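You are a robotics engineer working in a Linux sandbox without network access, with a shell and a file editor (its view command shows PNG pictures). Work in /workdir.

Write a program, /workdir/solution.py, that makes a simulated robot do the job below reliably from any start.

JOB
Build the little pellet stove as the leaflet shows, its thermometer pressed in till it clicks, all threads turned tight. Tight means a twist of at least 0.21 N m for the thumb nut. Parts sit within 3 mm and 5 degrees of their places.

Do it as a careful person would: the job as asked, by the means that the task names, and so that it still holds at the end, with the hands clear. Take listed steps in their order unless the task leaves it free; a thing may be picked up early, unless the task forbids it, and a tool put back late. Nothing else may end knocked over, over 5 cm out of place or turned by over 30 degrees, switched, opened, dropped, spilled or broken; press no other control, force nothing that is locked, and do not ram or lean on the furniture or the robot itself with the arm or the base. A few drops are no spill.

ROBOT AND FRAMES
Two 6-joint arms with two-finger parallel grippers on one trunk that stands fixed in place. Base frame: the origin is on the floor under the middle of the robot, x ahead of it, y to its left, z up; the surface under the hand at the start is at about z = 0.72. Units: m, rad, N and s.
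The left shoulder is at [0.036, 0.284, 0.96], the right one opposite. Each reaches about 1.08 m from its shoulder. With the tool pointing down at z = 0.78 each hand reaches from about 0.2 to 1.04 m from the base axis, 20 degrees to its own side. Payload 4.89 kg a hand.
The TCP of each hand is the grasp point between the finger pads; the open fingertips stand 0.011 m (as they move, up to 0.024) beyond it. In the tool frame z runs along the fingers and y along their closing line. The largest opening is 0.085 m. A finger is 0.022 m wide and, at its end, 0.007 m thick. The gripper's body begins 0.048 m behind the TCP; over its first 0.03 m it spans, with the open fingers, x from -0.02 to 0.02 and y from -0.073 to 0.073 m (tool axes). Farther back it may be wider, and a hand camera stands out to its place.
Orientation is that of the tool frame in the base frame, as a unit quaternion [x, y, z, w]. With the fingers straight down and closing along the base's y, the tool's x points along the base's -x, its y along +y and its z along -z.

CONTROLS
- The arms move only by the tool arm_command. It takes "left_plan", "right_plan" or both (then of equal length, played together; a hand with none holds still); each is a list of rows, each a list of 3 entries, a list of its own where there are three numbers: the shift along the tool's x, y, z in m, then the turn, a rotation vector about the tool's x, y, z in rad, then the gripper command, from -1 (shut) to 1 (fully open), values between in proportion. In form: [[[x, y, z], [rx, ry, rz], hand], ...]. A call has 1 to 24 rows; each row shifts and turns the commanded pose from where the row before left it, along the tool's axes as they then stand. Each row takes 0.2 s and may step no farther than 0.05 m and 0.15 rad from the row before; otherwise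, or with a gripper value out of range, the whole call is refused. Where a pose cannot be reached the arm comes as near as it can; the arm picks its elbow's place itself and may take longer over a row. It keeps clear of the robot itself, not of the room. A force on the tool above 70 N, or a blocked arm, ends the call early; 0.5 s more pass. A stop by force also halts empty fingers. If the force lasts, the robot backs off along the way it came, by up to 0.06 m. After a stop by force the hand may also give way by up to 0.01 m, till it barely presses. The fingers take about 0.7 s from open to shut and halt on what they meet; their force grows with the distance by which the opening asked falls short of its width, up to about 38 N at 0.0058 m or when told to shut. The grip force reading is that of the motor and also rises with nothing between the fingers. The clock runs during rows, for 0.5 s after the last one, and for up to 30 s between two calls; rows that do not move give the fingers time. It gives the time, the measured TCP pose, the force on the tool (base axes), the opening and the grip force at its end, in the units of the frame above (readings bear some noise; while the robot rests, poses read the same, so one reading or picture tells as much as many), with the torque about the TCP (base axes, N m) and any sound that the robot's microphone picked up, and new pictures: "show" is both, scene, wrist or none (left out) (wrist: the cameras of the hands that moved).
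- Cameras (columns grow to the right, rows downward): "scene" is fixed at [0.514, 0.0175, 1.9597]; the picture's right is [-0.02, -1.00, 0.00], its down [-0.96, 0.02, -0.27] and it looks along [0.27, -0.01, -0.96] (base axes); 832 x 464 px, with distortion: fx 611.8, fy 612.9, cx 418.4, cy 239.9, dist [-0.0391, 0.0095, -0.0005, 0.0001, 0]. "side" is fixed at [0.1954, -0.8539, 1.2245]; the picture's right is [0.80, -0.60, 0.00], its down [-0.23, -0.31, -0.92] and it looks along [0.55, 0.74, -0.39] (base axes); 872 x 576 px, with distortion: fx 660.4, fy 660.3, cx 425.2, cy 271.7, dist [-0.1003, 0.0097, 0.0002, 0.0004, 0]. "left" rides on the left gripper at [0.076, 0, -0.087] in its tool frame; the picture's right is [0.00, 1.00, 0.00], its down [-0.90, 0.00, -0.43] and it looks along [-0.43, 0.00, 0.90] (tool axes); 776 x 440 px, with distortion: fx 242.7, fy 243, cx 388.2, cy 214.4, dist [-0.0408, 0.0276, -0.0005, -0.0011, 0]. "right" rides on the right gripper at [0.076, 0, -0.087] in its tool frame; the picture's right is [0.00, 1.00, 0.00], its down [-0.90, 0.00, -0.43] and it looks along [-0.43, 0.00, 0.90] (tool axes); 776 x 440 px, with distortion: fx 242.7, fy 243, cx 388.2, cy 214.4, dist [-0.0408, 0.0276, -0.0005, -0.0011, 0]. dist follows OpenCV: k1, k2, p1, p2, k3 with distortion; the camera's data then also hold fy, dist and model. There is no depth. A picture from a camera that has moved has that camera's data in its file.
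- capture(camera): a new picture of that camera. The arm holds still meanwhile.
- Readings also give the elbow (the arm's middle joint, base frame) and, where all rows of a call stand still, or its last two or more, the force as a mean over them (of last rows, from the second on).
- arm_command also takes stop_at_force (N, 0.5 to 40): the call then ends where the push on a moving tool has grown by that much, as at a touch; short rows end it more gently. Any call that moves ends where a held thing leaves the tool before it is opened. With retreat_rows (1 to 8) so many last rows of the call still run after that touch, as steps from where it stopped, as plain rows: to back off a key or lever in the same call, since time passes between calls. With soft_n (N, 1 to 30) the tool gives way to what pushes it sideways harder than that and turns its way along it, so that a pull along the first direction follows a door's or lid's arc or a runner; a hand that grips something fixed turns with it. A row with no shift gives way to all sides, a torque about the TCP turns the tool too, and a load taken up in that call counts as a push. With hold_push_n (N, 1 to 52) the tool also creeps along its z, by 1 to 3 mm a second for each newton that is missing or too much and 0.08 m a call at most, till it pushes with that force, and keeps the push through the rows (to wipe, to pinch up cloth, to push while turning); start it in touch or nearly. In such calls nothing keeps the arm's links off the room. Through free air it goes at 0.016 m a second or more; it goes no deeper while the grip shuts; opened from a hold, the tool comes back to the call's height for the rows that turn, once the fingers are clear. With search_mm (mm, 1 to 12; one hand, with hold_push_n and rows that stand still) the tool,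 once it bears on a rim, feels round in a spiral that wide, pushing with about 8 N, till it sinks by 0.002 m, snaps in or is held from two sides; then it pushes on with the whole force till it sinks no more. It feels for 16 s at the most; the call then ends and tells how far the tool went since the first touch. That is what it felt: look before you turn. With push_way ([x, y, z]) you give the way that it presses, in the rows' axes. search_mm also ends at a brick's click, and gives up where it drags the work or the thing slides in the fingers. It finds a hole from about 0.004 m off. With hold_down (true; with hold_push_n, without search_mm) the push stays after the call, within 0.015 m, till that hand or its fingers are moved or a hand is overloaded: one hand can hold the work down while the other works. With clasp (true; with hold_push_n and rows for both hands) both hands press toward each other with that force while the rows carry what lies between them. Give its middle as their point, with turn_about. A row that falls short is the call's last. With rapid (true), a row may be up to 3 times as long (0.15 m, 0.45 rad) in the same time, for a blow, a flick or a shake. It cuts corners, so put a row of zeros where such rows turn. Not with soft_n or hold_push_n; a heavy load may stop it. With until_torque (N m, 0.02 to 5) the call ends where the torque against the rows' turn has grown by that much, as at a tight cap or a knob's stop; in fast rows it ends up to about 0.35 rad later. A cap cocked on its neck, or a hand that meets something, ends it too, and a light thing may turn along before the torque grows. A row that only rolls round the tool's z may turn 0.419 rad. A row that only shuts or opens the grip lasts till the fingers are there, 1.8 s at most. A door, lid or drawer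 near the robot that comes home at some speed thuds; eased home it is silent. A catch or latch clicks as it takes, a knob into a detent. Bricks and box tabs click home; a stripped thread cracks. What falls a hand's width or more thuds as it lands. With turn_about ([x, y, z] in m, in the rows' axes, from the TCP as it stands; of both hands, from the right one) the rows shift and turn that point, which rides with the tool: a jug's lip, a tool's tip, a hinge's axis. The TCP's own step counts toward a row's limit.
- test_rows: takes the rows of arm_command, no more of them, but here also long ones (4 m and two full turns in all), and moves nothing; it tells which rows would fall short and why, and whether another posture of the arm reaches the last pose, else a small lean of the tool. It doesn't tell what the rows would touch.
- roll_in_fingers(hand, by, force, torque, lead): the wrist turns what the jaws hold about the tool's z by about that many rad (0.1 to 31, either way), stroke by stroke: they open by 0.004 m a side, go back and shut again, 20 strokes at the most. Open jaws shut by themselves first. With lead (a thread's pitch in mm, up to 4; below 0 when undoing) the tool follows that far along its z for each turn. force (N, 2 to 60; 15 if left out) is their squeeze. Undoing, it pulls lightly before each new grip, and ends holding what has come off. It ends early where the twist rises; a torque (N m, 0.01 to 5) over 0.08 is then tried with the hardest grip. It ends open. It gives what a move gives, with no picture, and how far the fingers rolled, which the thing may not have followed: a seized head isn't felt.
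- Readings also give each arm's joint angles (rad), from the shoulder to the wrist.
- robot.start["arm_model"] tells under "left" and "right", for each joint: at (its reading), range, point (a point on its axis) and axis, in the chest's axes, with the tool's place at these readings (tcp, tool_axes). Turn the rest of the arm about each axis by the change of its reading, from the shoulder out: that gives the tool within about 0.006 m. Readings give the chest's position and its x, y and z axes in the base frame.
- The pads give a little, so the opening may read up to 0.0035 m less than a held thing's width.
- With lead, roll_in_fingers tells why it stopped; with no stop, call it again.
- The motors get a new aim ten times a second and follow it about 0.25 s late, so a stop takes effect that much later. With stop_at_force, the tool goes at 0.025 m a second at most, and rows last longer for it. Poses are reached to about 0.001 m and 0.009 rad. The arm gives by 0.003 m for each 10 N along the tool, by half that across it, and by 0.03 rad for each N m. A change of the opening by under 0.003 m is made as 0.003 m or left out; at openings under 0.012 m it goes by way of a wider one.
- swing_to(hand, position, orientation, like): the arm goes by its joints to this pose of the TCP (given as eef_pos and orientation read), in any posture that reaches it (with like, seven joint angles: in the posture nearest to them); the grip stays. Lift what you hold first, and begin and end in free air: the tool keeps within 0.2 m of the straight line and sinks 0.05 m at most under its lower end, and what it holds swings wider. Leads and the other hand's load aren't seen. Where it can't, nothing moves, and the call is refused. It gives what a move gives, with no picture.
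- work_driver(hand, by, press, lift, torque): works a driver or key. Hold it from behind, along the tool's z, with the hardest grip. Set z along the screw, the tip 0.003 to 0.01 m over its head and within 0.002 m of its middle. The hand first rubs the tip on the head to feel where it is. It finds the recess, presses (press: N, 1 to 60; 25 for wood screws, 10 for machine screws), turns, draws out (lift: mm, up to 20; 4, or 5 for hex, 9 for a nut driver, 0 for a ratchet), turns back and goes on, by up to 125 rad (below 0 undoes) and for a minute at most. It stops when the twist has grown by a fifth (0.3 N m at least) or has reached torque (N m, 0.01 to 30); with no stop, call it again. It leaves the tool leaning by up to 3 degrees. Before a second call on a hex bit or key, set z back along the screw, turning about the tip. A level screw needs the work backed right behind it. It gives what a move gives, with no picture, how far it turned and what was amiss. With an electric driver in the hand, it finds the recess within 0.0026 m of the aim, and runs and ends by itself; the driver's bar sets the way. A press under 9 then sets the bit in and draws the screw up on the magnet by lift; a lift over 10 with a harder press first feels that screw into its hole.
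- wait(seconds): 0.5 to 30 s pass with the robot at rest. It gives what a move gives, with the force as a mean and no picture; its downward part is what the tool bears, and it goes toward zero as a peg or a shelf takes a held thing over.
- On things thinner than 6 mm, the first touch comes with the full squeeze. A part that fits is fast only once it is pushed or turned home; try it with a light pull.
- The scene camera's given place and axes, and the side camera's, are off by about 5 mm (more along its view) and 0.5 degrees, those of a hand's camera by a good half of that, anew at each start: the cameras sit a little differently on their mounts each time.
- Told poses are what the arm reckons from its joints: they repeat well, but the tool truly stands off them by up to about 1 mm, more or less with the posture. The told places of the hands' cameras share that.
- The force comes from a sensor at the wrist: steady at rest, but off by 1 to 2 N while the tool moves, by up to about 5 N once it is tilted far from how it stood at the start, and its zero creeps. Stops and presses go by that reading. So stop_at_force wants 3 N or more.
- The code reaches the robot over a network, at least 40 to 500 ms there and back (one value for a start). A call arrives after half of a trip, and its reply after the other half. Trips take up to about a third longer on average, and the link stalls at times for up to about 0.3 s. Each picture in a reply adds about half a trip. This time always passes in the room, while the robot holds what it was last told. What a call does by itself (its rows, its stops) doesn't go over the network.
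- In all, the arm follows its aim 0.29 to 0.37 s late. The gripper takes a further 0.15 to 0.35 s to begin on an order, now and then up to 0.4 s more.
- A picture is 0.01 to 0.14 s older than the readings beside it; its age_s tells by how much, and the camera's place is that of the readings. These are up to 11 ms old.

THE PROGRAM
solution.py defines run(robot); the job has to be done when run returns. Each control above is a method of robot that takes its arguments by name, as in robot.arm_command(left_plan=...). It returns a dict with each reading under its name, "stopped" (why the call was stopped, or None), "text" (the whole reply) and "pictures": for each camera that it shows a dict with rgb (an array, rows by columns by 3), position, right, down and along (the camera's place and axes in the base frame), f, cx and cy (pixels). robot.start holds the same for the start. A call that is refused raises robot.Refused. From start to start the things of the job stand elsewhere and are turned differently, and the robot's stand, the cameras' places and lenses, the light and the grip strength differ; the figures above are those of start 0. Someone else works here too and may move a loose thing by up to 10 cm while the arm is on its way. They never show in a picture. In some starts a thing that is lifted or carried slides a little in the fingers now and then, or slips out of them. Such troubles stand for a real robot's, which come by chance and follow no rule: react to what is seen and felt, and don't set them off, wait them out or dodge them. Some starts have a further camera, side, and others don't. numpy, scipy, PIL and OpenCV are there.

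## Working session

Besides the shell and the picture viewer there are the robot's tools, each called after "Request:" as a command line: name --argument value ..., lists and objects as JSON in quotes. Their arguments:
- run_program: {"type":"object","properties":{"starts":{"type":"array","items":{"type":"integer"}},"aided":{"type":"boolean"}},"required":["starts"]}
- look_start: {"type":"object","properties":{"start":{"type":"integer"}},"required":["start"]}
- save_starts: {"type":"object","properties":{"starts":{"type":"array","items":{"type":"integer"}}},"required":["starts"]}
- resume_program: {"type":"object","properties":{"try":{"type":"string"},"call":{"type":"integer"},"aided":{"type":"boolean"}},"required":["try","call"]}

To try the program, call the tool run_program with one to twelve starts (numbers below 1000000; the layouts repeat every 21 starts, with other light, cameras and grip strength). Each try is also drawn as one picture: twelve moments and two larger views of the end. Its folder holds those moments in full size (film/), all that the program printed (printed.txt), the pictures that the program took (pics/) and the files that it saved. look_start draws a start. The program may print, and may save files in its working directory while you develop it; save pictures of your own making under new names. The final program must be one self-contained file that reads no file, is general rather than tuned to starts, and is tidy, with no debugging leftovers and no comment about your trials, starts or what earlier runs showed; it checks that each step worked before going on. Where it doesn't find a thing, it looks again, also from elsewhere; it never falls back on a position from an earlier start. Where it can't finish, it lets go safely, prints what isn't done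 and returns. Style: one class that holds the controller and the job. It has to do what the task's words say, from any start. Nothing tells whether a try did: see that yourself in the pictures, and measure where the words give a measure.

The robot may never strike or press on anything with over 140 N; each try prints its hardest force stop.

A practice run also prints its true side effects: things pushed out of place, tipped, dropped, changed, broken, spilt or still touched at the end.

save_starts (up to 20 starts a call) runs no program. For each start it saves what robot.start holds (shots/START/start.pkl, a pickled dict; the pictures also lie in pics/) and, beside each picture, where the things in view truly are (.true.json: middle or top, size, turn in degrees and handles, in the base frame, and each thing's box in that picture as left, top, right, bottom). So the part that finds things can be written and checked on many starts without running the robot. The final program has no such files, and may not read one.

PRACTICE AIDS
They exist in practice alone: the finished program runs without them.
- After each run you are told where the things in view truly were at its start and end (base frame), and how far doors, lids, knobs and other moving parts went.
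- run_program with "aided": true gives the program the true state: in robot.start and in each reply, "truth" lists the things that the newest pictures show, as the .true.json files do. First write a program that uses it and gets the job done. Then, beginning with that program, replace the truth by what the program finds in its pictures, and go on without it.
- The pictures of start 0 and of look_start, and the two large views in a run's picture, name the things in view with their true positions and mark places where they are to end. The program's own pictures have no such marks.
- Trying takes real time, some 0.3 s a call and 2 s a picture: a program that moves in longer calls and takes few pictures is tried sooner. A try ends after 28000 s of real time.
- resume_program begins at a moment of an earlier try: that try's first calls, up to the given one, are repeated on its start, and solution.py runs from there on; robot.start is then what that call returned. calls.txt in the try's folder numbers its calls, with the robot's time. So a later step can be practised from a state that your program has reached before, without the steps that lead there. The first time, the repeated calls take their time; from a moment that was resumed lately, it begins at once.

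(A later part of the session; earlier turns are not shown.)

View /workdir/tmp/a.png

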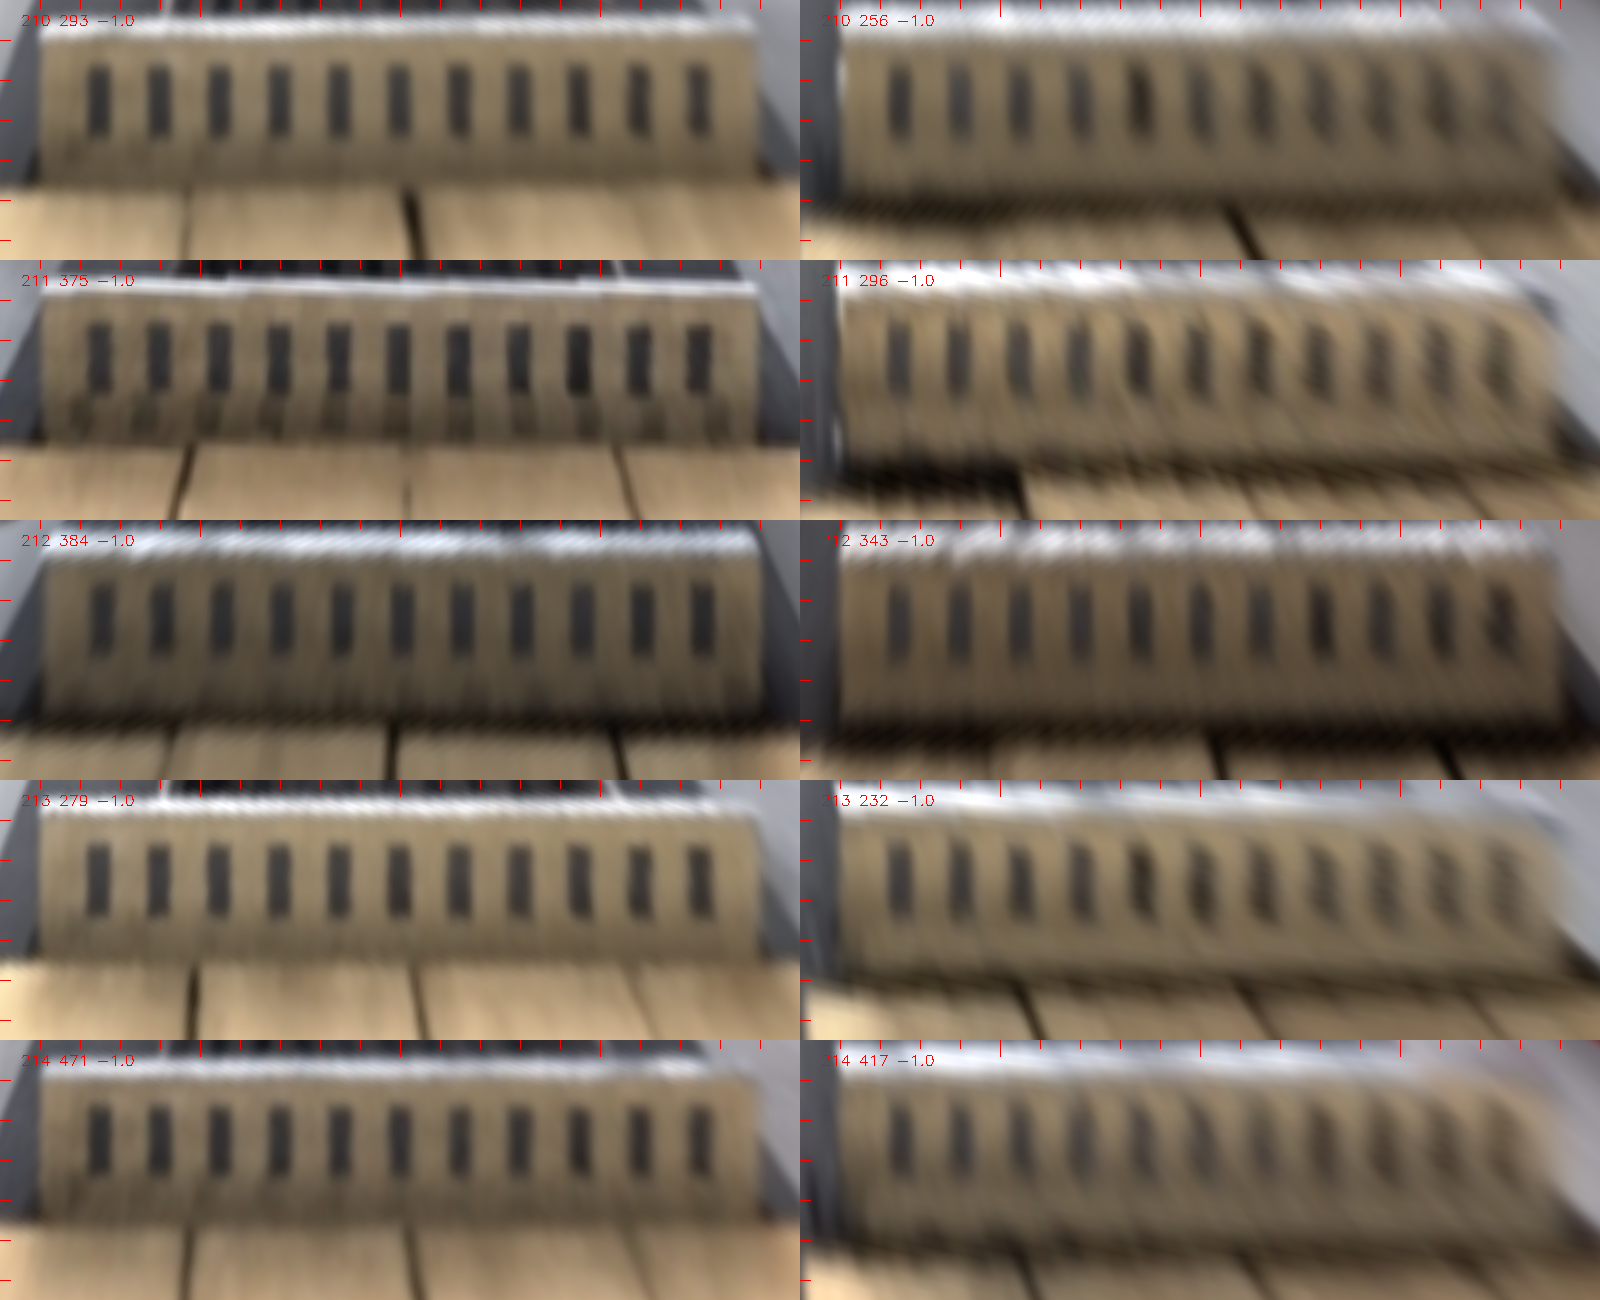

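```bash
cd /workdir && wc -l src/*.py && cat src/a_geometry.py src/b_models.py
```

```text
   235 src/a_geometry.py
   104 src/b_models.py
   207 src/c_arm.py
    55 src/c_steps.py
   296 src/c_vision.py
   202 src/d_control.py
   247 src/e_find.py
   397 src/f_job.py
   398 src/g_seat.py
    43 src/z_dev.py
  2184 total
"""Builds the little pellet stove: finds the parts by fitting solid models to pictures, then seats them by feel."""
from functools import cache, partial
from itertools import islice, product
from types import SimpleNamespace as Record

import cv2
import numpy as np
from scipy.spatial.transform import Rotation

X, Y, Z = np.eye(3)
MM = 0.001
TABLE = 0.72


# ---------------------------------------------------------------- frames

def frame(place=(0, 0, 0), turn=(0, 0, 0)):
    """The 4 x 4 pose with this origin and rotation vector."""
    pose = np.eye(4)
    pose[:3, :3] = cv2.Rodrigues(np.array(turn, float))[0]
    pose[:3, 3] = place
    return pose


def flat(x, y, yaw=0.0, z=TABLE):
    return frame((x, y, z), Z * yaw)


def inverse(pose):
    return np.linalg.inv(pose)


def carry(pose, points):
    return np.asarray(points, float) @ pose[:3, :3].T + pose[:3, 3]


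def ground_of(pose):
    """The level pose on the table under this one."""
    return flat(*pose[:2, 3], yaw_of(pose))


def shifted(pose, by):
    return frame(by) @ pose


def turn_of(pose):
    return Rotation.from_matrix(pose[:3, :3]).as_rotvec()


def yaw_of(pose):
    return np.arctan2(pose[1, 0] - pose[0, 1], pose[0, 0] + pose[1, 1])


def lean_of(pose):
    return np.arccos(min(1.0, abs(pose[2, 2])))


def tilt_of(pose):
    return np.arccos(np.clip(pose[2, 2], -1, 1))


def size(vector):
    return np.linalg.norm(vector, axis=-1)


def unit(vector):
    return vector / np.maximum(size(vector), 1e-12)[..., None]


def direction(angle):
    return np.array([np.cos(angle), np.sin(angle)])


def apart(a, b):
    """The distance between two poses, seen from above."""
    return size(a[:2, 3] - b[:2, 3])


def angle_between(a, b):
    return np.arccos(np.clip((np.sum(a[:3, :3] * b[:3, :3]) - 1) / 2, -1, 1))


def among(thing, things):
    return any(thing is other for other in things)


def between(a, b, share):
    """The pose this share of the way from a to b."""
    pose = a @ frame(turn=turn_of(inverse(a) @ b) * share)
    pose[:3, 3] = a[:3, 3] + (b[:3, 3] - a[:3, 3]) * share
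    return pose


# ---------------------------------------------------------------- solids (their measures are given in mm)

def prism(outline, axis, low, high, paint):
    """A convex outline (in the other two axes, in their order) drawn out along an axis."""
    outline, low, high = np.array(outline) * MM, low * MM, high * MM
    ends = [np.insert(outline, axis, level, axis=1) for level in (low, high)]
    along = np.eye(3)[axis]
    normals = unit(np.cross(np.roll(ends[0], -1, 0) - ends[0], along))
    normals *= np.sign(np.sum(normals * (ends[0] - ends[0].mean(0)), 1))[:, None]
    planes = np.vstack([np.c_[normals, np.sum(normals * ends[0], 1)], [*-along, -low], [*along, high]])
    edges = [np.stack(pair, 1) for pair in (ends, *((end, np.roll(end, 1, 0)) for end in ends))]
    return Record(planes=planes, edges=np.vstack(edges), paint=paint)


def box(xs, ys, zs, paint):
    return prism([(xs[0], ys[0]), (xs[1], ys[0]), (xs[1], ys[1]), (xs[0], ys[1])], 2, *zs, paint)


def fence(xs, ys, zs, wall, paint):
    """Four walls around an inner rectangle."""
    wide = ys[0] - wall, ys[1] + wall
    return [box((xs[0] - wall, xs[0]), wide, zs, paint), box((xs[1], xs[1] + wall), wide, zs, paint),
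            box(xs, (wide[0], ys[0]), zs, paint), box(xs, (ys[1], wide[1]), zs, paint)]


def tube(radius, zs, paint, bore=0.0, at=(0, 0)):
    return Record(radius=radius * MM, bore=bore * MM, zs=np.array(zs) * MM, at=np.array(at) * MM, paint=paint)


def moved(solid, by):
    """The solid shifted by a vector (m)."""
    if hasattr(solid, 'bore'):
        return Record(radius=solid.radius, bore=solid.bore, zs=solid.zs + by[2], at=solid.at + by[:2], paint=solid.paint)
    normals = solid.planes[:, :3]
    return Record(planes=np.c_[normals, solid.planes[:, 3] + normals @ by], edges=solid.edges + by, paint=solid.paint)


def model(solids, spacing):
    """A rigid thing made of prisms and upright tubes, with points along all its edges."""
    spacing *= MM
    prisms = [s for s in solids if hasattr(s, 'planes')]
    tubes = [s for s in solids if hasattr(s, 'bore')]
    points, tangents = [], []
    for a, b in (edge for s in prisms for edge in s.edges):
        count = max(1, round(size(b - a) / spacing))
        points.append(a + np.outer((np.arange(count) + 0.5) / count, b - a))
        tangents.append(np.tile(unit(b - a), (count, 1)))
    for s in tubes:
        for radius in filter(None, (s.radius, s.bore)):
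            angles = np.linspace(0, 2 * np.pi, max(16, round(2 * np.pi * radius / spacing)), endpoint=False)
            ring = np.c_[np.cos(angles), np.sin(angles), 0 * angles]
            points += [radius * ring + (*s.at, z) for z in s.zs]
            tangents += [np.cross(Z, ring)] * 2
    most = max((len(s.planes) for s in prisms), default=1)
    planes = np.array([np.resize(s.planes, (most, 4)) for s in prisms]).reshape(-1, most, 4)
    points = np.vstack(points)
    return Record(solids=solids, planes=planes, tubes=tubes, paints=np.array([s.paint for s in prisms + tubes]),
                  points=points, tangents=np.vstack(tangents), spacing=spacing, low=points.min(0), high=points.max(0))


def trace(shape, eye, rays):
    """For each ray the depth, normal and paint of the first surface that it meets."""
    depths, normals = [], []
    if len(shape.planes):
        slope = np.einsum('spk,nk->snp', shape.planes[..., :3], rays)
        slope[abs(slope) < 1e-9] = 1e-9
        cuts = (shape.planes[..., 3] - shape.planes[..., :3] @ eye)[:, None] / slope
        entries = np.where(slope < 0, cuts, -np.inf)
        entry = entries.max(2)
        hit = (entry < np.where(slope > 0, cuts, np.inf).min(2)) & (entry > 0)
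        depths += list(np.where(hit, entry, np.inf))
        normals += [planes[face, :3] for planes, face in zip(shape.planes, entries.argmax(2))]
    climb = np.where(abs(rays[:, 2]) < 1e-9, 1e-9, rays[:, 2])
    square = np.sum(rays[:, :2] ** 2, 1) + 1e-12
    for s in shape.tubes:
        off = eye[:2] - s.at
        middle = -(rays[:, :2] @ off) / square
        outer, inner = (middle ** 2 - (off @ off - r * r) / square for r in (s.radius, s.bore))
        half, hollow = np.sqrt(outer.clip(0)), np.sqrt(inner.clip(0))
        first, last = np.sort([(z - eye[2]) / climb for z in s.zs], 0)
        entry = np.maximum(first, middle - half)
        inside = abs(entry - middle) < hollow
        entry = np.where(inside, middle + hollow, entry)
        depths.append(np.where((entry < np.minimum(last, middle + half)) & (entry > 0), entry, np.inf))
        side = unit(np.c_[off + rays[:, :2] * entry[:, None], 0 * entry]) * np.where(inside, -1, 1)[:, None]
        normals.append(np.where((entry == first)[:, None], -np.sign(climb)[:, None] * Z, side))
    nearest, each = np.argmin(depths, 0), np.arange(len(rays))
    return np.array(depths)[nearest, each], np.array(normals)[nearest, each], shape.paints[nearest]


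def distance(shape, points):
    """How far each point is from the model (a little short near corners, below zero inside)."""
    gaps = [np.full(len(points), np.inf)]
    if len(shape.planes):
        gaps.append((shape.planes[..., :3] @ points.T - shape.planes[..., 3:]).max(1).min(0))
    for s in shape.tubes:
        radial = size(points[:, :2] - s.at)
        gaps.append(np.max([radial - s.radius, s.bore - radial if s.bore else radial - s.radius,
                            s.zs[0] - points[:, 2], points[:, 2] - s.zs[1]], 0))
    return np.min(gaps, 0)


def lowest(shape, pose):
    return carry(pose, shape.points)[:, 2].min()


def middle_of(shape, pose):
    return carry(pose, (shape.low + shape.high) / 2)


def on_table(shape, pose):
    return min(lowest(shape, pose), pose[2, 3]) < TABLE + 0.003


def footprint(shape, poses, margin):
    """The convex outline on the table that holds the model in all these poses, with a margin round it."""
    points = np.vstack([carry(pose, shape.points)[:, :2] for pose in poses])
    ring = margin * direction(np.arange(8) * np.pi / 4).T
    return cv2.convexHull((cv2.convexHull(points.astype(np.float32)) + ring).reshape(-1, 2).astype(np.float32))


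def overlap(a, b):
    """The area that two footprints share."""
    return cv2.intersectConvexConvex(a / MM, b / MM)[0] * MM * MM


def outline_points(shape, eye):
    """The model's edge points and their tangents, with the tubes' outlines as seen from the eye."""
    points, tangents = [shape.points], [shape.tangents]
    for s in shape.tubes:
        way = eye[:2] - s.at
        count = int((s.zs[1] - s.zs[0]) / shape.spacing * 1.5)
        if size(way) > s.radius and count:
            spread = np.arccos(s.radius / size(way))
            levels = np.interp(np.arange(count) + 0.5, (0, count), s.zs)
            for angle in np.arctan2(way[1], way[0]) + np.array([-spread, spread]):
                foot = s.at + s.radius * direction(angle)
                points.append(np.c_[np.tile(foot, (count, 1)), levels])
                tangents.append(np.tile(Z, (count, 1)))
    return np.vstack(points), np.vstack(tangents)


# ---------------------------------------------------------------- the parts

IRON, BLACK, STEEL, RED, WOOD, CLAY, BRASS, GREEN, WHITE, SHEET, DARK_WOOD, SHADOW = range(12)
TONES = np.array([-0.7, -1.8, np.nan, np.nan, np.nan, 0.7, np.nan, np.nan, 0.8, np.nan, np.nan, np.nan])
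# For each paint its redness, blueness and brightness against the table's (as logarithms), then their spreads.
COLOURS = np.array([(0.0, 0.01, -0.6, 0.08, 0.06, 0.25), (0.2, 0.0, -1.2, 0.4, 0.15, 0.5),
                    (-0.04, 0.02, -0.05, 0.08, 0.06, 0.3), (0.63, -0.08, -0.25, 0.2, 0.1, 0.3),
                    (0.19, -0.27, -0.1, 0.08, 0.09, 0.22), (0.12, -0.27, 0.35, 0.07, 0.07, 0.2),
                    (0.18, -0.7, -0.15, 0.09, 0.2, 0.3), (-0.28, -0.12, -0.3, 0.16, 0.08, 0.3),
                    (0.02, -0.05, 0.47, 0.07, 0.07, 0.17), (0.07, -0.09, -0.2, 0.09, 0.1, 0.25),
                    (0.25, -0.32, -0.55, 0.12, 0.14, 0.35), (-0.16, -0.05, -0.75, 0.13, 0.07, 0.35)])
FAINT = 0.025


def mirrored(make):
    """The solids that make gives for the left side (1) and for the right side (-1)."""
    return make(1) + make(-1)


BASE = [box((-147, 142.5), (-115, 115), (19, 30), IRON), box((58.1, 62.2), (-91, 91), (30, 30.2), BLACK),
        box((62.2, 66), (-95, 95), (30, 44), IRON), *fence((-128.2, 54.1), (-102, 102), (30, 44), 4, IRON),
        *fence((71.3, 130.5), (-66.6, 66.6), (30, 38), 3, IRON),
        *mirrored(lambda s: [box((58.1, 62.2), (s * 91, s * 95), (30, 44), IRON),
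                             box((-17.6, 17.6), (s * 115, s * 152), (19, 28.5), IRON),
                             tube(8, (28.5, 79), IRON, at=(0, s * 140)), tube(4, (79, 98), STEEL, at=(0, s * 140)),
                             box((-146.4, -143.5), (s * 82, s * 113), (30, 55.6), IRON),
                             box((-139, -135.8), (s * 82, s * 113), (30, 55.6), IRON),
                             box((-143.5, -139), (s * 109.5, s * 113), (30, 55.6), IRON)])]
HOOD = [prism([(-110.5, 0), (110.5, 0), (110.5, 55), (70, 100), (-70, 100), (-110.5, 55)], 0, -134, 141, RED),
        box((-23, 47), (-8.7, 8.7), (116, 131.5), WOOD), tube(22, (100, 100.2), BLACK, at=(101, 0)),
        tube(28, (100, 114.5), STEEL, 24, (-91, 0)), tube(8, (100, 107), STEEL, 3, (-29, -46)),
        *mirrored(lambda s: [box((-14, 14), (s * 110.5, s * 152.5), (50, 55), RED),
                             tube(4.7, (55, 55.2), STEEL, at=(0, s * 140))])]
GRATE = [box((-25.2, 25.2), (-62.1, 62.1), (0, 3.8), IRON), *fence((-25.2, 25.2), (-62.1, 62.1), (0, 35.4), 2.5, IRON),
         *(box((-18, 18), (y - 3, y + 3), (3.8, 3.9), BLACK) for y in np.linspace(-50, 50, 8))]
RACK = [box((-45, 45), (-70, 70), (0, 6), DARK_WOOD),
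        *mirrored(lambda s: [box((s * a, s * b), (-70, 70), (6, 24), DARK_WOOD) for a, b in ((20, 29), (33, 42))])]


def guard(x=0, z=0):
    return [box((x - 1.5, x + 1.5), (-90, 90), (z, z + 52), SHEET)]


def front(x=0, z=0):
    outline = np.add([(-108, 0), (108, 0), (108, 55), (68, 100), (-68, 100), (-108, 55)], (0, z))
    return [prism(outline, 0, x - 1.5, x + 1.5, SHEET), box((x - 17, x - 1.5), (-24.5, 24.5), (z + 74, z + 94), WOOD)]


SHAPES = {name: model(solids, spacing) for name, solids, spacing in (
    ('base', BASE, 5), ('hood', HOOD, 4), ('rack', RACK, 4), ('full rack', RACK + guard(-34, 6) + front(26, 6), 4),
    ('stand', [box((-20, 20), (-20, 20), (0, 6), WOOD), tube(9, (6, 32), WOOD, 3.3)], 3),
    ('brick', [box((-90, 90), (-25, 25), (0, 22), CLAY)], 4),
    ('guard', guard(), 3), ('front', front(), 3),
    ('grate', GRATE, 4),
    ('nut', [tube(8, (0, 4), BRASS, 4.5), tube(14, (4, 15), BRASS, 4.5)], 2),
    ('thermometer', [tube(2.5, (0, 25), STEEL), tube(17, (25, 36.8), STEEL), tube(15.4, (36.8, 37), WHITE),
                     tube(1.4, (37, 37.2), BLACK)], 2),
    ('hopper', [tube(21.2, (0, 12), STEEL, 18), tube(27.9, (12, 15), STEEL, 24.8), tube(27.9, (15, 57.3), GREEN, 24.8),
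                tube(24.8, (12, 15), SHADOW, 18), tube(24.8, (15, 57.2), SHADOW, 24.75)], 3),
    ('lid', [tube(24, (0, 8), STEEL), tube(27.8, (8, 10.8), STEEL), tube(9.4, (10.8, 26), WOOD)], 3),
    ('chimney', [tube(23, (0, 100), STEEL, 20)], 3),
    ('cowl', [tube(18.4, (0, 11.7), IRON), tube(24, (11.7, 14.7), IRON), tube(23.9, (14.7, 14.9), BLACK),
              tube(27, (25.1, 34), IRON)], 3))}
ROUND = 'nut', 'thermometer', 'hopper', 'lid', 'chimney', 'cowl'
LIKE_SIDES = {'brick': 2, 'guard': 2, 'grate': 2, 'rack': 2, 'stand': 4, **dict.fromkeys(ROUND, 24)}
NEEDLE = np.radians(135)
PLATE_PLACES = {'guard': frame((-0.0315, 0, 0.006), Y * -0.055), 'front': frame((0.0305, 0, 0.0055), Y * -0.065)}


def rests(name, *tilts, axis=Y):
    """The poses in which a part lies over the origin when it is tipped by these angles (degrees)."""
    shape, poses = SHAPES[name], [frame(turn=axis * np.radians(tilt)) for tilt in tilts]
    return [shifted(pose, -middle_of(shape, pose) * (1, 1, 0) - Z * lowest(shape, pose)) if tilt else pose
            for tilt, pose in zip(tilts, poses)]


# How the parts may come to lie when they fall; plates may also lean on something.
FALLS = {'brick': rests('brick', 0, 25, 90, axis=X), 'guard': rests('guard', -90, -60, -30),
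         'grate': rests('grate', 0, 90, 180) + rests('grate', 90, axis=X), 'nut': rests('nut', 0, 90, 180),
         'thermometer': rests('thermometer', 0, 60, 90, 180), 'front': rests('front', 90, -78.2, 55, -55, 25, -25),
         'hopper': rests('hopper', 0, 90, 180), 'lid': rests('lid', 0, 140, 180), 'chimney': rests('chimney', 0, 90),
         'cowl': rests('cowl', 0, 77.5, 90, 158)}
# How they are set down, the best first. Where a part can't stay so, it tips over the right way.
STAGES = {'brick': rests('brick', 0, 55, 90, axis=X), 'guard': rests('guard', -60), 'hood': rests('hood', 0),
          'grate': rests('grate', 0, 90) + rests('grate', 90, 180, axis=X), 'nut': rests('nut', 0, 90, 180),
          'thermometer': rests('thermometer', 60, 90, 180), 'front': rests('front', 90, -78.2, -60),
          'hopper': rests('hopper', 0, 90, 180), 'lid': rests('lid', 0, 45, 70, 140), 'chimney': rests('chimney', 0, 90),
          'cowl': rests('cowl', 0, 25, 77.5, 158)}
GUARD_PROP = frame((-0.098, 0, 0.055), Y * -1.5)  # on the bricks and the front's posts, its top edge juts out


def has_fallen(pose):
    return tilt_of(pose) > 0.5


# The table's top, and what stands round it: the house wall and its door frame, the railing, the leaflet, the next table.
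TABLE_HALF = 0.41, 0.6
TOP = model([box((-410, 410), (-600, 600), (-1, 0), SHEET)], 15)
ROOM = model([box((-410, 410), (-600, 600), (-60, 0), SHEET), box((-2000, 1000), (600, 900), (-720, 1500), WHITE),
              box((-620, -400), (570, 700), (-720, 1500), WHITE), box((420, 600), (-2000, 700), (-720, 330), WOOD),
              prism([(185, 0), (335, 285), (420, 285), (420, 0)], 1, -1500, -110, WHITE),
              box((-410, 410), (-1500, -630), (-60, 90), GREEN)], 500)
```

```bash
cd /workdir && cat src/c_arm.py src/c_steps.py
```

```text
# ---------------------------------------------------------------- the arms

SIDES = {'left': 1, 'right': -1}
UPPER_ARM, FOREARM, WRIST_ASIDE, WRIST_AHEAD, TOOL_LENGTH = 0.425, 0.392, 0.134, 0.1, 0.2421
WIDEST = 0.085
DOWN = frame(turn=Y * np.pi)
LENS = np.array([0.076, 0, -0.087])
HAND_BALLS = np.array([(0.084, 0, -0.1, 0.026), (0.05, 0, -0.118, 0.02), (0, 0, -0.11, 0.044), (0, 0, -0.15, 0.048),
                       (0, 0, -0.195, 0.054), (0, 0, -0.242, 0.062), (0, 0, -0.27, 0.056)])


def shoulder(hand):
    return np.array([0.06, 0.42 * SIDES[hand], 0.96])


def bearing(hand, point):
    """The direction and the distance of a point from the arm's first axis."""
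    way = point[:2] - shoulder(hand)[:2]
    return np.arctan2(way[1], way[0]), size(way)


def posture(hand, pose):
    """How the arm stands with its tool in this pose, and how awkward that is; None if it can't get there."""
    x, y, z = pose[:3, :3].T
    wrist = pose[:3, 3] - TOOL_LENGTH * z
    heading, radius = bearing(hand, wrist)
    if radius < 0.22:
        return None
    swing = heading + SIDES[hand] * np.arcsin(WRIST_ASIDE / radius)
    out, aside = np.array([np.cos(swing), np.sin(swing), 0]), np.array([-np.sin(swing), np.cos(swing), 0])
    ahead = unit(Z * (z @ out) - out * z[2])
    cuff = wrist - WRIST_AHEAD * ahead + SIDES[hand] * WRIST_ASIDE * aside
    far, high = (cuff - shoulder(hand)) @ out, cuff[2] - shoulder(hand)[2]
    bend = (far ** 2 + high ** 2 - UPPER_ARM ** 2 - FOREARM ** 2) / (2 * UPPER_ARM * FOREARM)
    roll = np.arctan2(-y @ ahead, -x @ ahead)
    if not -0.93 < bend < 0.98 or abs(roll) > 2.95 or abs(z @ aside) > 0.88:
        return None
    elbow = np.arccos(bend)
    lift = np.arctan2(far, high) - np.arctan2(FOREARM * np.sin(elbow), UPPER_ARM + FOREARM * bend)
    return Record(knee=shoulder(hand) + UPPER_ARM * (out * np.sin(lift) + Z * np.cos(lift)), cuff=cuff, wrist=wrist,
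                  ahead=ahead, inward=-SIDES[hand] * aside, roll=roll, elbow=elbow,
                  strain=0.05 * abs(roll) + max(0, abs(roll) - 2.6) + 1.5 * max(0, 0.55 - elbow))


def arm_balls(hand, pose):
    """Balls (x, y, z, radius) that cover the arm and the hand's camera; None if the pose is out of reach."""
    arm = posture(hand, pose)
    if arm is None:
        return None
    links = ((shoulder(hand) + 0.138 * arm.inward, arm.knee + 0.138 * arm.inward, 7, 0.075),
             (arm.knee, arm.cuff, 8, 0.06), (arm.cuff - 0.012 * arm.inward, arm.cuff + 0.134 * arm.inward, 4, 0.06),
             (arm.wrist - 0.125 * arm.ahead, arm.wrist - 0.05 * arm.ahead, 2, 0.06))
    return np.vstack([np.c_[np.linspace(a, b, count), np.full(count, radius)] for a, b, count, radius in links]
                     + [np.c_[carry(pose, HAND_BALLS[:, :3]), HAND_BALLS[:, 3]]])


def drawn_in(hand, pose):
    """The pose itself, or the nearest one toward the arm's first axis that the arm reaches."""
    way = unit((shoulder(hand) - pose[:3, 3]) * (1, 1, 0))
    for step in np.arange(0, min(0.3, bearing(hand, pose[:3, 3])[1] - 0.7), 0.005):
        if posture(hand, shifted(pose, way * step)):
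            return shifted(pose, way * step)
    return pose


def backed_off(hand, pose):
    return drawn_in(hand, pose @ frame(Z * -BACK))


def line(a, b):
    """Poses along the straight way from a to b."""
    count = int(max(size(a[:3, 3] - b[:3, 3]) / 0.015, angle_between(a, b) / 0.1)) + 2
    return [between(a, b, share) for share in np.linspace(0, 1, count)]


def arc(hand, a, b, laps, bulge):
    """Poses from a to b round the arm's first axis, bulging aside; the tool turns about the upright, so its load stays level."""
    yaw = yaw_of(b @ inverse(a)) + 2 * np.pi * laps
    tilt = turn_of(inverse(frame(turn=Z * yaw) @ a) @ b)
    ends = np.array([bearing(hand, pose[:3, 3]) for pose in (a, b)])
    poses = []
    for share in np.linspace(0, 1, int(max((apart(a, b) + size(bulge)) / 0.02, np.hypot(yaw, size(tilt)) / 0.1)) + 2):
        heading, radius = ends[0] + (ends[1] - ends[0]) * share
        pose = frame(turn=Z * yaw * share) @ a @ frame(turn=tilt * share)
        pose[:2, 3] = shoulder(hand)[:2] + radius * direction(heading) + bulge * np.sin(np.pi * share)
        poses.append(pose)
    return poses


def windings(hand, a, b):
    """The numbers of further full turns with which the wrist gets from a to b without meeting its stops."""
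    return (laps for laps in (0, 1, -1) if all(posture(hand, drawn_in(hand, shifted(pose, Z * (0.95 - pose[2, 3]))))
                                               for pose in arc(hand, a, b, laps, np.zeros(2))[2:-2]))


def relief(scenery, margin):
    """A function that tells how high these things stand within the margin round any points."""
    def cells(points):
        return tuple(np.rint(points[..., axis] / 0.005 + 300).astype(int).clip(0, 599) for axis in (0, 1))

    heights = np.full((600, 600), TABLE, np.float32)
    for shape, pose in scenery:
        points = carry(pose, np.vstack([shape.points, facing_surface(shape, pose, pose[:3, 3] + 9 * Z)[0]]))
        np.maximum.at(heights, cells(points), points[:, 2])
    heights = cv2.dilate(heights, cv2.getStructuringElement(cv2.MORPH_ELLIPSE, (2 * round(margin / 0.005) + 1,) * 2))
    return lambda points: heights[cells(points)]


def rows_along(poses, step, grip):
    """Rows that lead along the poses in steps of this length at most, easing in and out."""
    spans = [max(size(a[:3, 3] - b[:3, 3]) / step, angle_between(a, b) / min(0.14, 0.02 + 3 * step), 1e-9)
             for a, b in zip(poses, poses[1:])]
    count = int(sum(spans)) + 3
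    weights = np.cumsum([0] + [min(k + 1, count - k, 3) for k in range(count)])
    places = np.interp(weights / weights[-1] * sum(spans), np.cumsum([0] + spans), np.arange(len(poses)))
    stops = [between(poses[k], poses[k + 1], place - k)
             for place, k in zip(places, np.minimum(places.astype(int), len(spans) - 1))]
    moves = [inverse(a) @ b for a, b in zip(stops, stops[1:])]
    return [[move[:3, 3].tolist(), turn_of(move).tolist(), grip] for move in moves]


def fingertip(opening):
    """How far the fingertips stand beyond the TCP."""
    return np.sqrt(0.0575 ** 2 - (opening / 2 - 0.0057) ** 2) - 0.033


@cache
def gripper(opening):
    """The gripper's model in the tool's frame."""
    pad, tip = opening / 2 / MM, fingertip(opening) / MM
    finger = np.array([(0, 0), (7, 0), (17, -28), (33, -50), (0, -50)]) + (pad, tip)
    links = [(pad + 14, tip - 42), (pad + 34, tip - 48), (70, -78), (45, -92), (4, -78), (pad, tip - 46)]
    return model([tube(44, (-250, -80), BLACK), box((-20, 20), (-40, 40), (-80, -48), BLACK),
                  *mirrored(lambda s: [prism(np.multiply(outline, (s, 1)), 0, -half, half, BLACK)
                                       for outline, half in ((finger, 11.5), (links, 20))])], 8)


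def hold(point, across, width, beyond, floor=-999, cost=0.0, up=Z, leans=(0, 60), skews=(0,), room=2.0):
    """A way to take a part (mm, degrees).

    The pads close along across, meet it at the point and reach so far beyond, but not below the floor. The hand comes
    from up, or leans from there about that line. Round a plate's edge the fingers may stand askew, and the plate then
    turns to them. They need so much room to other things.
    """
    pose = frame(np.array(point) * MM)
    pose[:3, :3] = np.c_[np.cross(across, up), across, up]
    return Record(pose=pose, width=width * MM, beyond=beyond * MM, floor=floor * MM, cost=cost, room=room * MM,
                  leans=[np.radians(lean) for lean in np.arange(-172.5, 181, 7.5) if leans[0] <= abs(lean) <= leans[1]],
                  skews=np.radians(skews))


def all_round(level, *measures, **options):
    return [hold((0, 0, level), np.append(direction(heading), 0), *measures, **options)
            for heading in np.radians(np.arange(0, 180, 15))]


HOLDS = {
    'base': [hold((-130.2, 0, 38), X, 4, 5)],
    'brick': [*(hold((x, 0, 17), Y, 50, 5, 11, cost=abs(x) / 6) for x in (0, -30, 30)),
              hold((0, 0, 21), Y, 50, 5, 15.5, cost=3, leans=(0, 15), room=1)],
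    'guard': [hold((0, y, 44), X, 3, 8, cost=abs(y) / 400) for y in (0, -25, 25, -50, 50, -70, 70)],
    'grate': mirrored(lambda s: [hold((s * 26.5, 0, 28), X, 3, 8), hold((0, s * 63.5, 28), Y, 3, 8, cost=0.15)]),
    'hood': [hold((12, 0, 124), Y, 17.4, 9), hold((12, 0, 124), X, 70, 9, cost=0.3)],
    'nut': all_round(10, 28, 6, 3, leans=(0, 15)) + all_round(14, 28, 6, 1.5, leans=(20, 60)),
    'thermometer': all_round(31, 34, 5, 21),
    'front': [hold((-14.5, 0, 84), Y, 49, 9)],
    'hopper': all_round(45, 56, 10),
    'lid': all_round(20, 19, 6),
    'chimney': all_round(85, 46, 12),
    'cowl': all_round(30, 54, 7)}
SKEWS = 12, -12, 19, -19, 26, -26, 33, -33
FALLEN_HOLDS = {
    'brick': mirrored(lambda s: [hold((0, s * 17, 11), Z, 22, 6, up=s * Y, leans=(0, 30))]),
    'guard': [*(hold((0, y, 26), Z, 52, 1.1, cost=abs(y) / 400, up=X, leans=(0, 0), room=0.2) for y in (0, -35, 35, -70, 70)),
              *(hold((0, y, 46), X, 3, 6, cost=abs(y) / 400, leans=(0, 15), skews=SKEWS) for y in (0, -40, 40))],
    'grate': mirrored(lambda s: [hold((0, s * 42, 18), X, 55.4, 6, cost=0.3, leans=(0, 180)),
                                 hold((0, s * 42, 17.7), Z, 35.4, 6, cost=0.4, up=s * Y, leans=(30, 90))]),
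    'nut': all_round(9.5, 28, 7, leans=(75, 105)) + all_round(1, 28, 6, leans=(120, 150)) + all_round(5, 28, 6, leans=(165, 180)),
    'thermometer': all_round(31, 34, 7, leans=(65, 105)) + all_round(22, 34, 8, leans=(120, 180)),
    'front': [hold((-14.5, 0, 84), Y, 49, 11, up=-X, leans=(0, 45)),
              *(hold((0, y, 94), X, 3, 6, leans=(0, 30), skews=SKEWS) for y in (-40, 40))],
    'hopper': all_round(34, 56, 9, leans=(75, 105)) + all_round(22, 56, 9, leans=(120, 180)),
    'lid': all_round(9.4, 55.6, 6, leans=(60, 180)),
    'chimney': all_round(50, 46, 9, leans=(60, 120), cost=0.1),
    'cowl': all_round(30, 54, 7, leans=(65, 105)) + all_round(-1, 36.8, 6, leans=(110, 180))}
STEEPEST = 1.08


@cache
def grasps(name, fallen):
    """The grasps of a part, each with the tool's pose in the part's frame as the fingers go in and once they have shut."""
    found = []
    for way, flip in product(HOLDS[name] + FALLEN_HOLDS.get(name, []) * fallen, (0, np.pi)):
        for lean in way.leans:
            pads = way.pose @ frame(turn=Z * flip) @ frame(turn=Y * lean) @ DOWN
            reach = frame(Z * (way.beyond - fingertip(way.width)))
            fingers = gripper(way.width + 0.005).points
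            for back, up in sorted(product(np.arange(0, way.beyond, MM), np.arange(7) * MM), key=lambda s: s[0] + 0.9 * s[1]):
                clear = shifted(pads, way.pose[:3, 2] * up) @ frame(Z * -back)
                points = carry(clear @ reach, fingers)
                if points[:, 2].min() > way.floor and distance(SHAPES[name], points).min() > 0.001:
                    found += [Record(pose=clear @ frame(turn=X * skew) @ reach, held=clear @ reach, width=way.width,
                                     skew=abs(skew), room=way.room, cost=way.cost + 3.5 * abs(skew)) for skew in way.skews]
                    break
    return found


# ---------------------------------------------------------------- the leaflet

def seat(name, place, depth, on='base', above=None, narrows=None, drop=0, catch=0, push=10, snug=(0, 0, 0)):
    """A step of the leaflet, in mm and N.

    The part has its place on the base, goes in so deep into what it sits on, and is past all rims below the height
    narrows. It is let go short of its place where the fingers have no room (drop), or where it meets a thread or a clip
    (catch). It takes this push at most. Some parts are set snug against one side.
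    """
    return Record(name=name, place=frame(np.array(place) * MM), depth=depth * MM, on=on, push=push, snug=np.array(snug),
                  above=(above or depth + 25) * MM, narrows=(narrows or depth - 3) * MM, drop=drop * MM,
                  short=(drop + catch) * MM, most_lean=0.0 if name == 'nut' else STEEPEST)


STEPS = [seat('brick', (-37.05, 76.2, 30), 14, drop=3, snug=Y), seat('brick', (-37.05, -76.2, 30), 14, drop=3, snug=-Y),
         seat('brick', (-37.05, 25.5, 30), 22, narrows=11, drop=10, snug=Y), seat('brick', (-37.05, -25, 30), 22, narrows=11, drop=10),
         seat('guard', (60.15, 0, 30), 14), seat('grate', (100.9, 0, 30), 8),
         seat('hood', (0.3, 0, 30), 26, above=85, narrows=12),
         *(seat('nut', (0, y, 85), 13, 'hood', above=30, catch=7.5) for y in (140, -140)),
         seat('thermometer', (-29, -46, 114.5), 22.5, 'hood', catch=9.5, push=18),
         seat('front', (-141.2, 0, 30), 26),
         seat('hopper', (101, 0, 118), 12, 'hood'), seat('lid', (101, 0, 167.3), 8, 'hopper'),
         seat('chimney', (-91, 0, 130), 14.5, 'hood', push=25), seat('cowl', (-91, 0, 218), 12, 'chimney')]
GUARD_STEP, HOOD_STEP = 4, 6
FALLEN_FRONT = seat('front', (-141.2, 0, 30), 26, drop=14)  # held by its top edge, which comes level with the hood's top
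STOW_THERMOMETER = seat('thermometer', (0, 0, 8.4), 23.6, 'stand')
PLACES = {'base': np.eye(4), 'stand': np.eye(4), **{step.name: step.place for step in STEPS}}
BULKY = 'hood', 'front'  # in the hand, these hide the stove from its camera
NUT_TORQUE, NUT_PITCH = 0.3, 1.25
STRAY, SWING = 0.042, 0.33  # so far the base may stay out of its place, and turned
HANDY_LEAN, SLANT = 0.55, 0.085
BACK, LIFT, RELEASE = 0.07, 0.025, 0.009



# ---------------------------------------------------------------- sliding the base

BASE_SHADOW = model([box((-147, 142.5), (-115, 115), (-50, 500), IRON), box((-17.6, 17.6), (-152, 152), (-50, 500), IRON)], 100)
FOOTING = 0.13  # the lever with which the friction of its feet resists turning


def dragged(pose, offset, angle, length):
    """Where the base comes to stand when its front wall, gripped at this offset, is drawn so far in this direction."""
    way = pose[:3, :3] @ np.append(-direction(angle), 0) * length / 4
    for _ in range(4):
        grip = carry(pose, (-0.13, offset, 0))
        lever = grip - pose[:3, 3]
        pose = frame(grip + way, np.cross(lever, way) / (FOOTING ** 2 + lever @ lever)) @ frame(-grip) @ pose
    return pose


def pushing_offset(start, goal):
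    """Where along its front edge the base has to be pushed so that it comes to the goal."""
    way = carry(inverse(between(start, goal, 0.5)), goal[:3, 3]) * 2
    return -(FOOTING ** 2 * yaw_of(inverse(start) @ goal) + 0.147 * way[1]) / max(way[0], MM)
```

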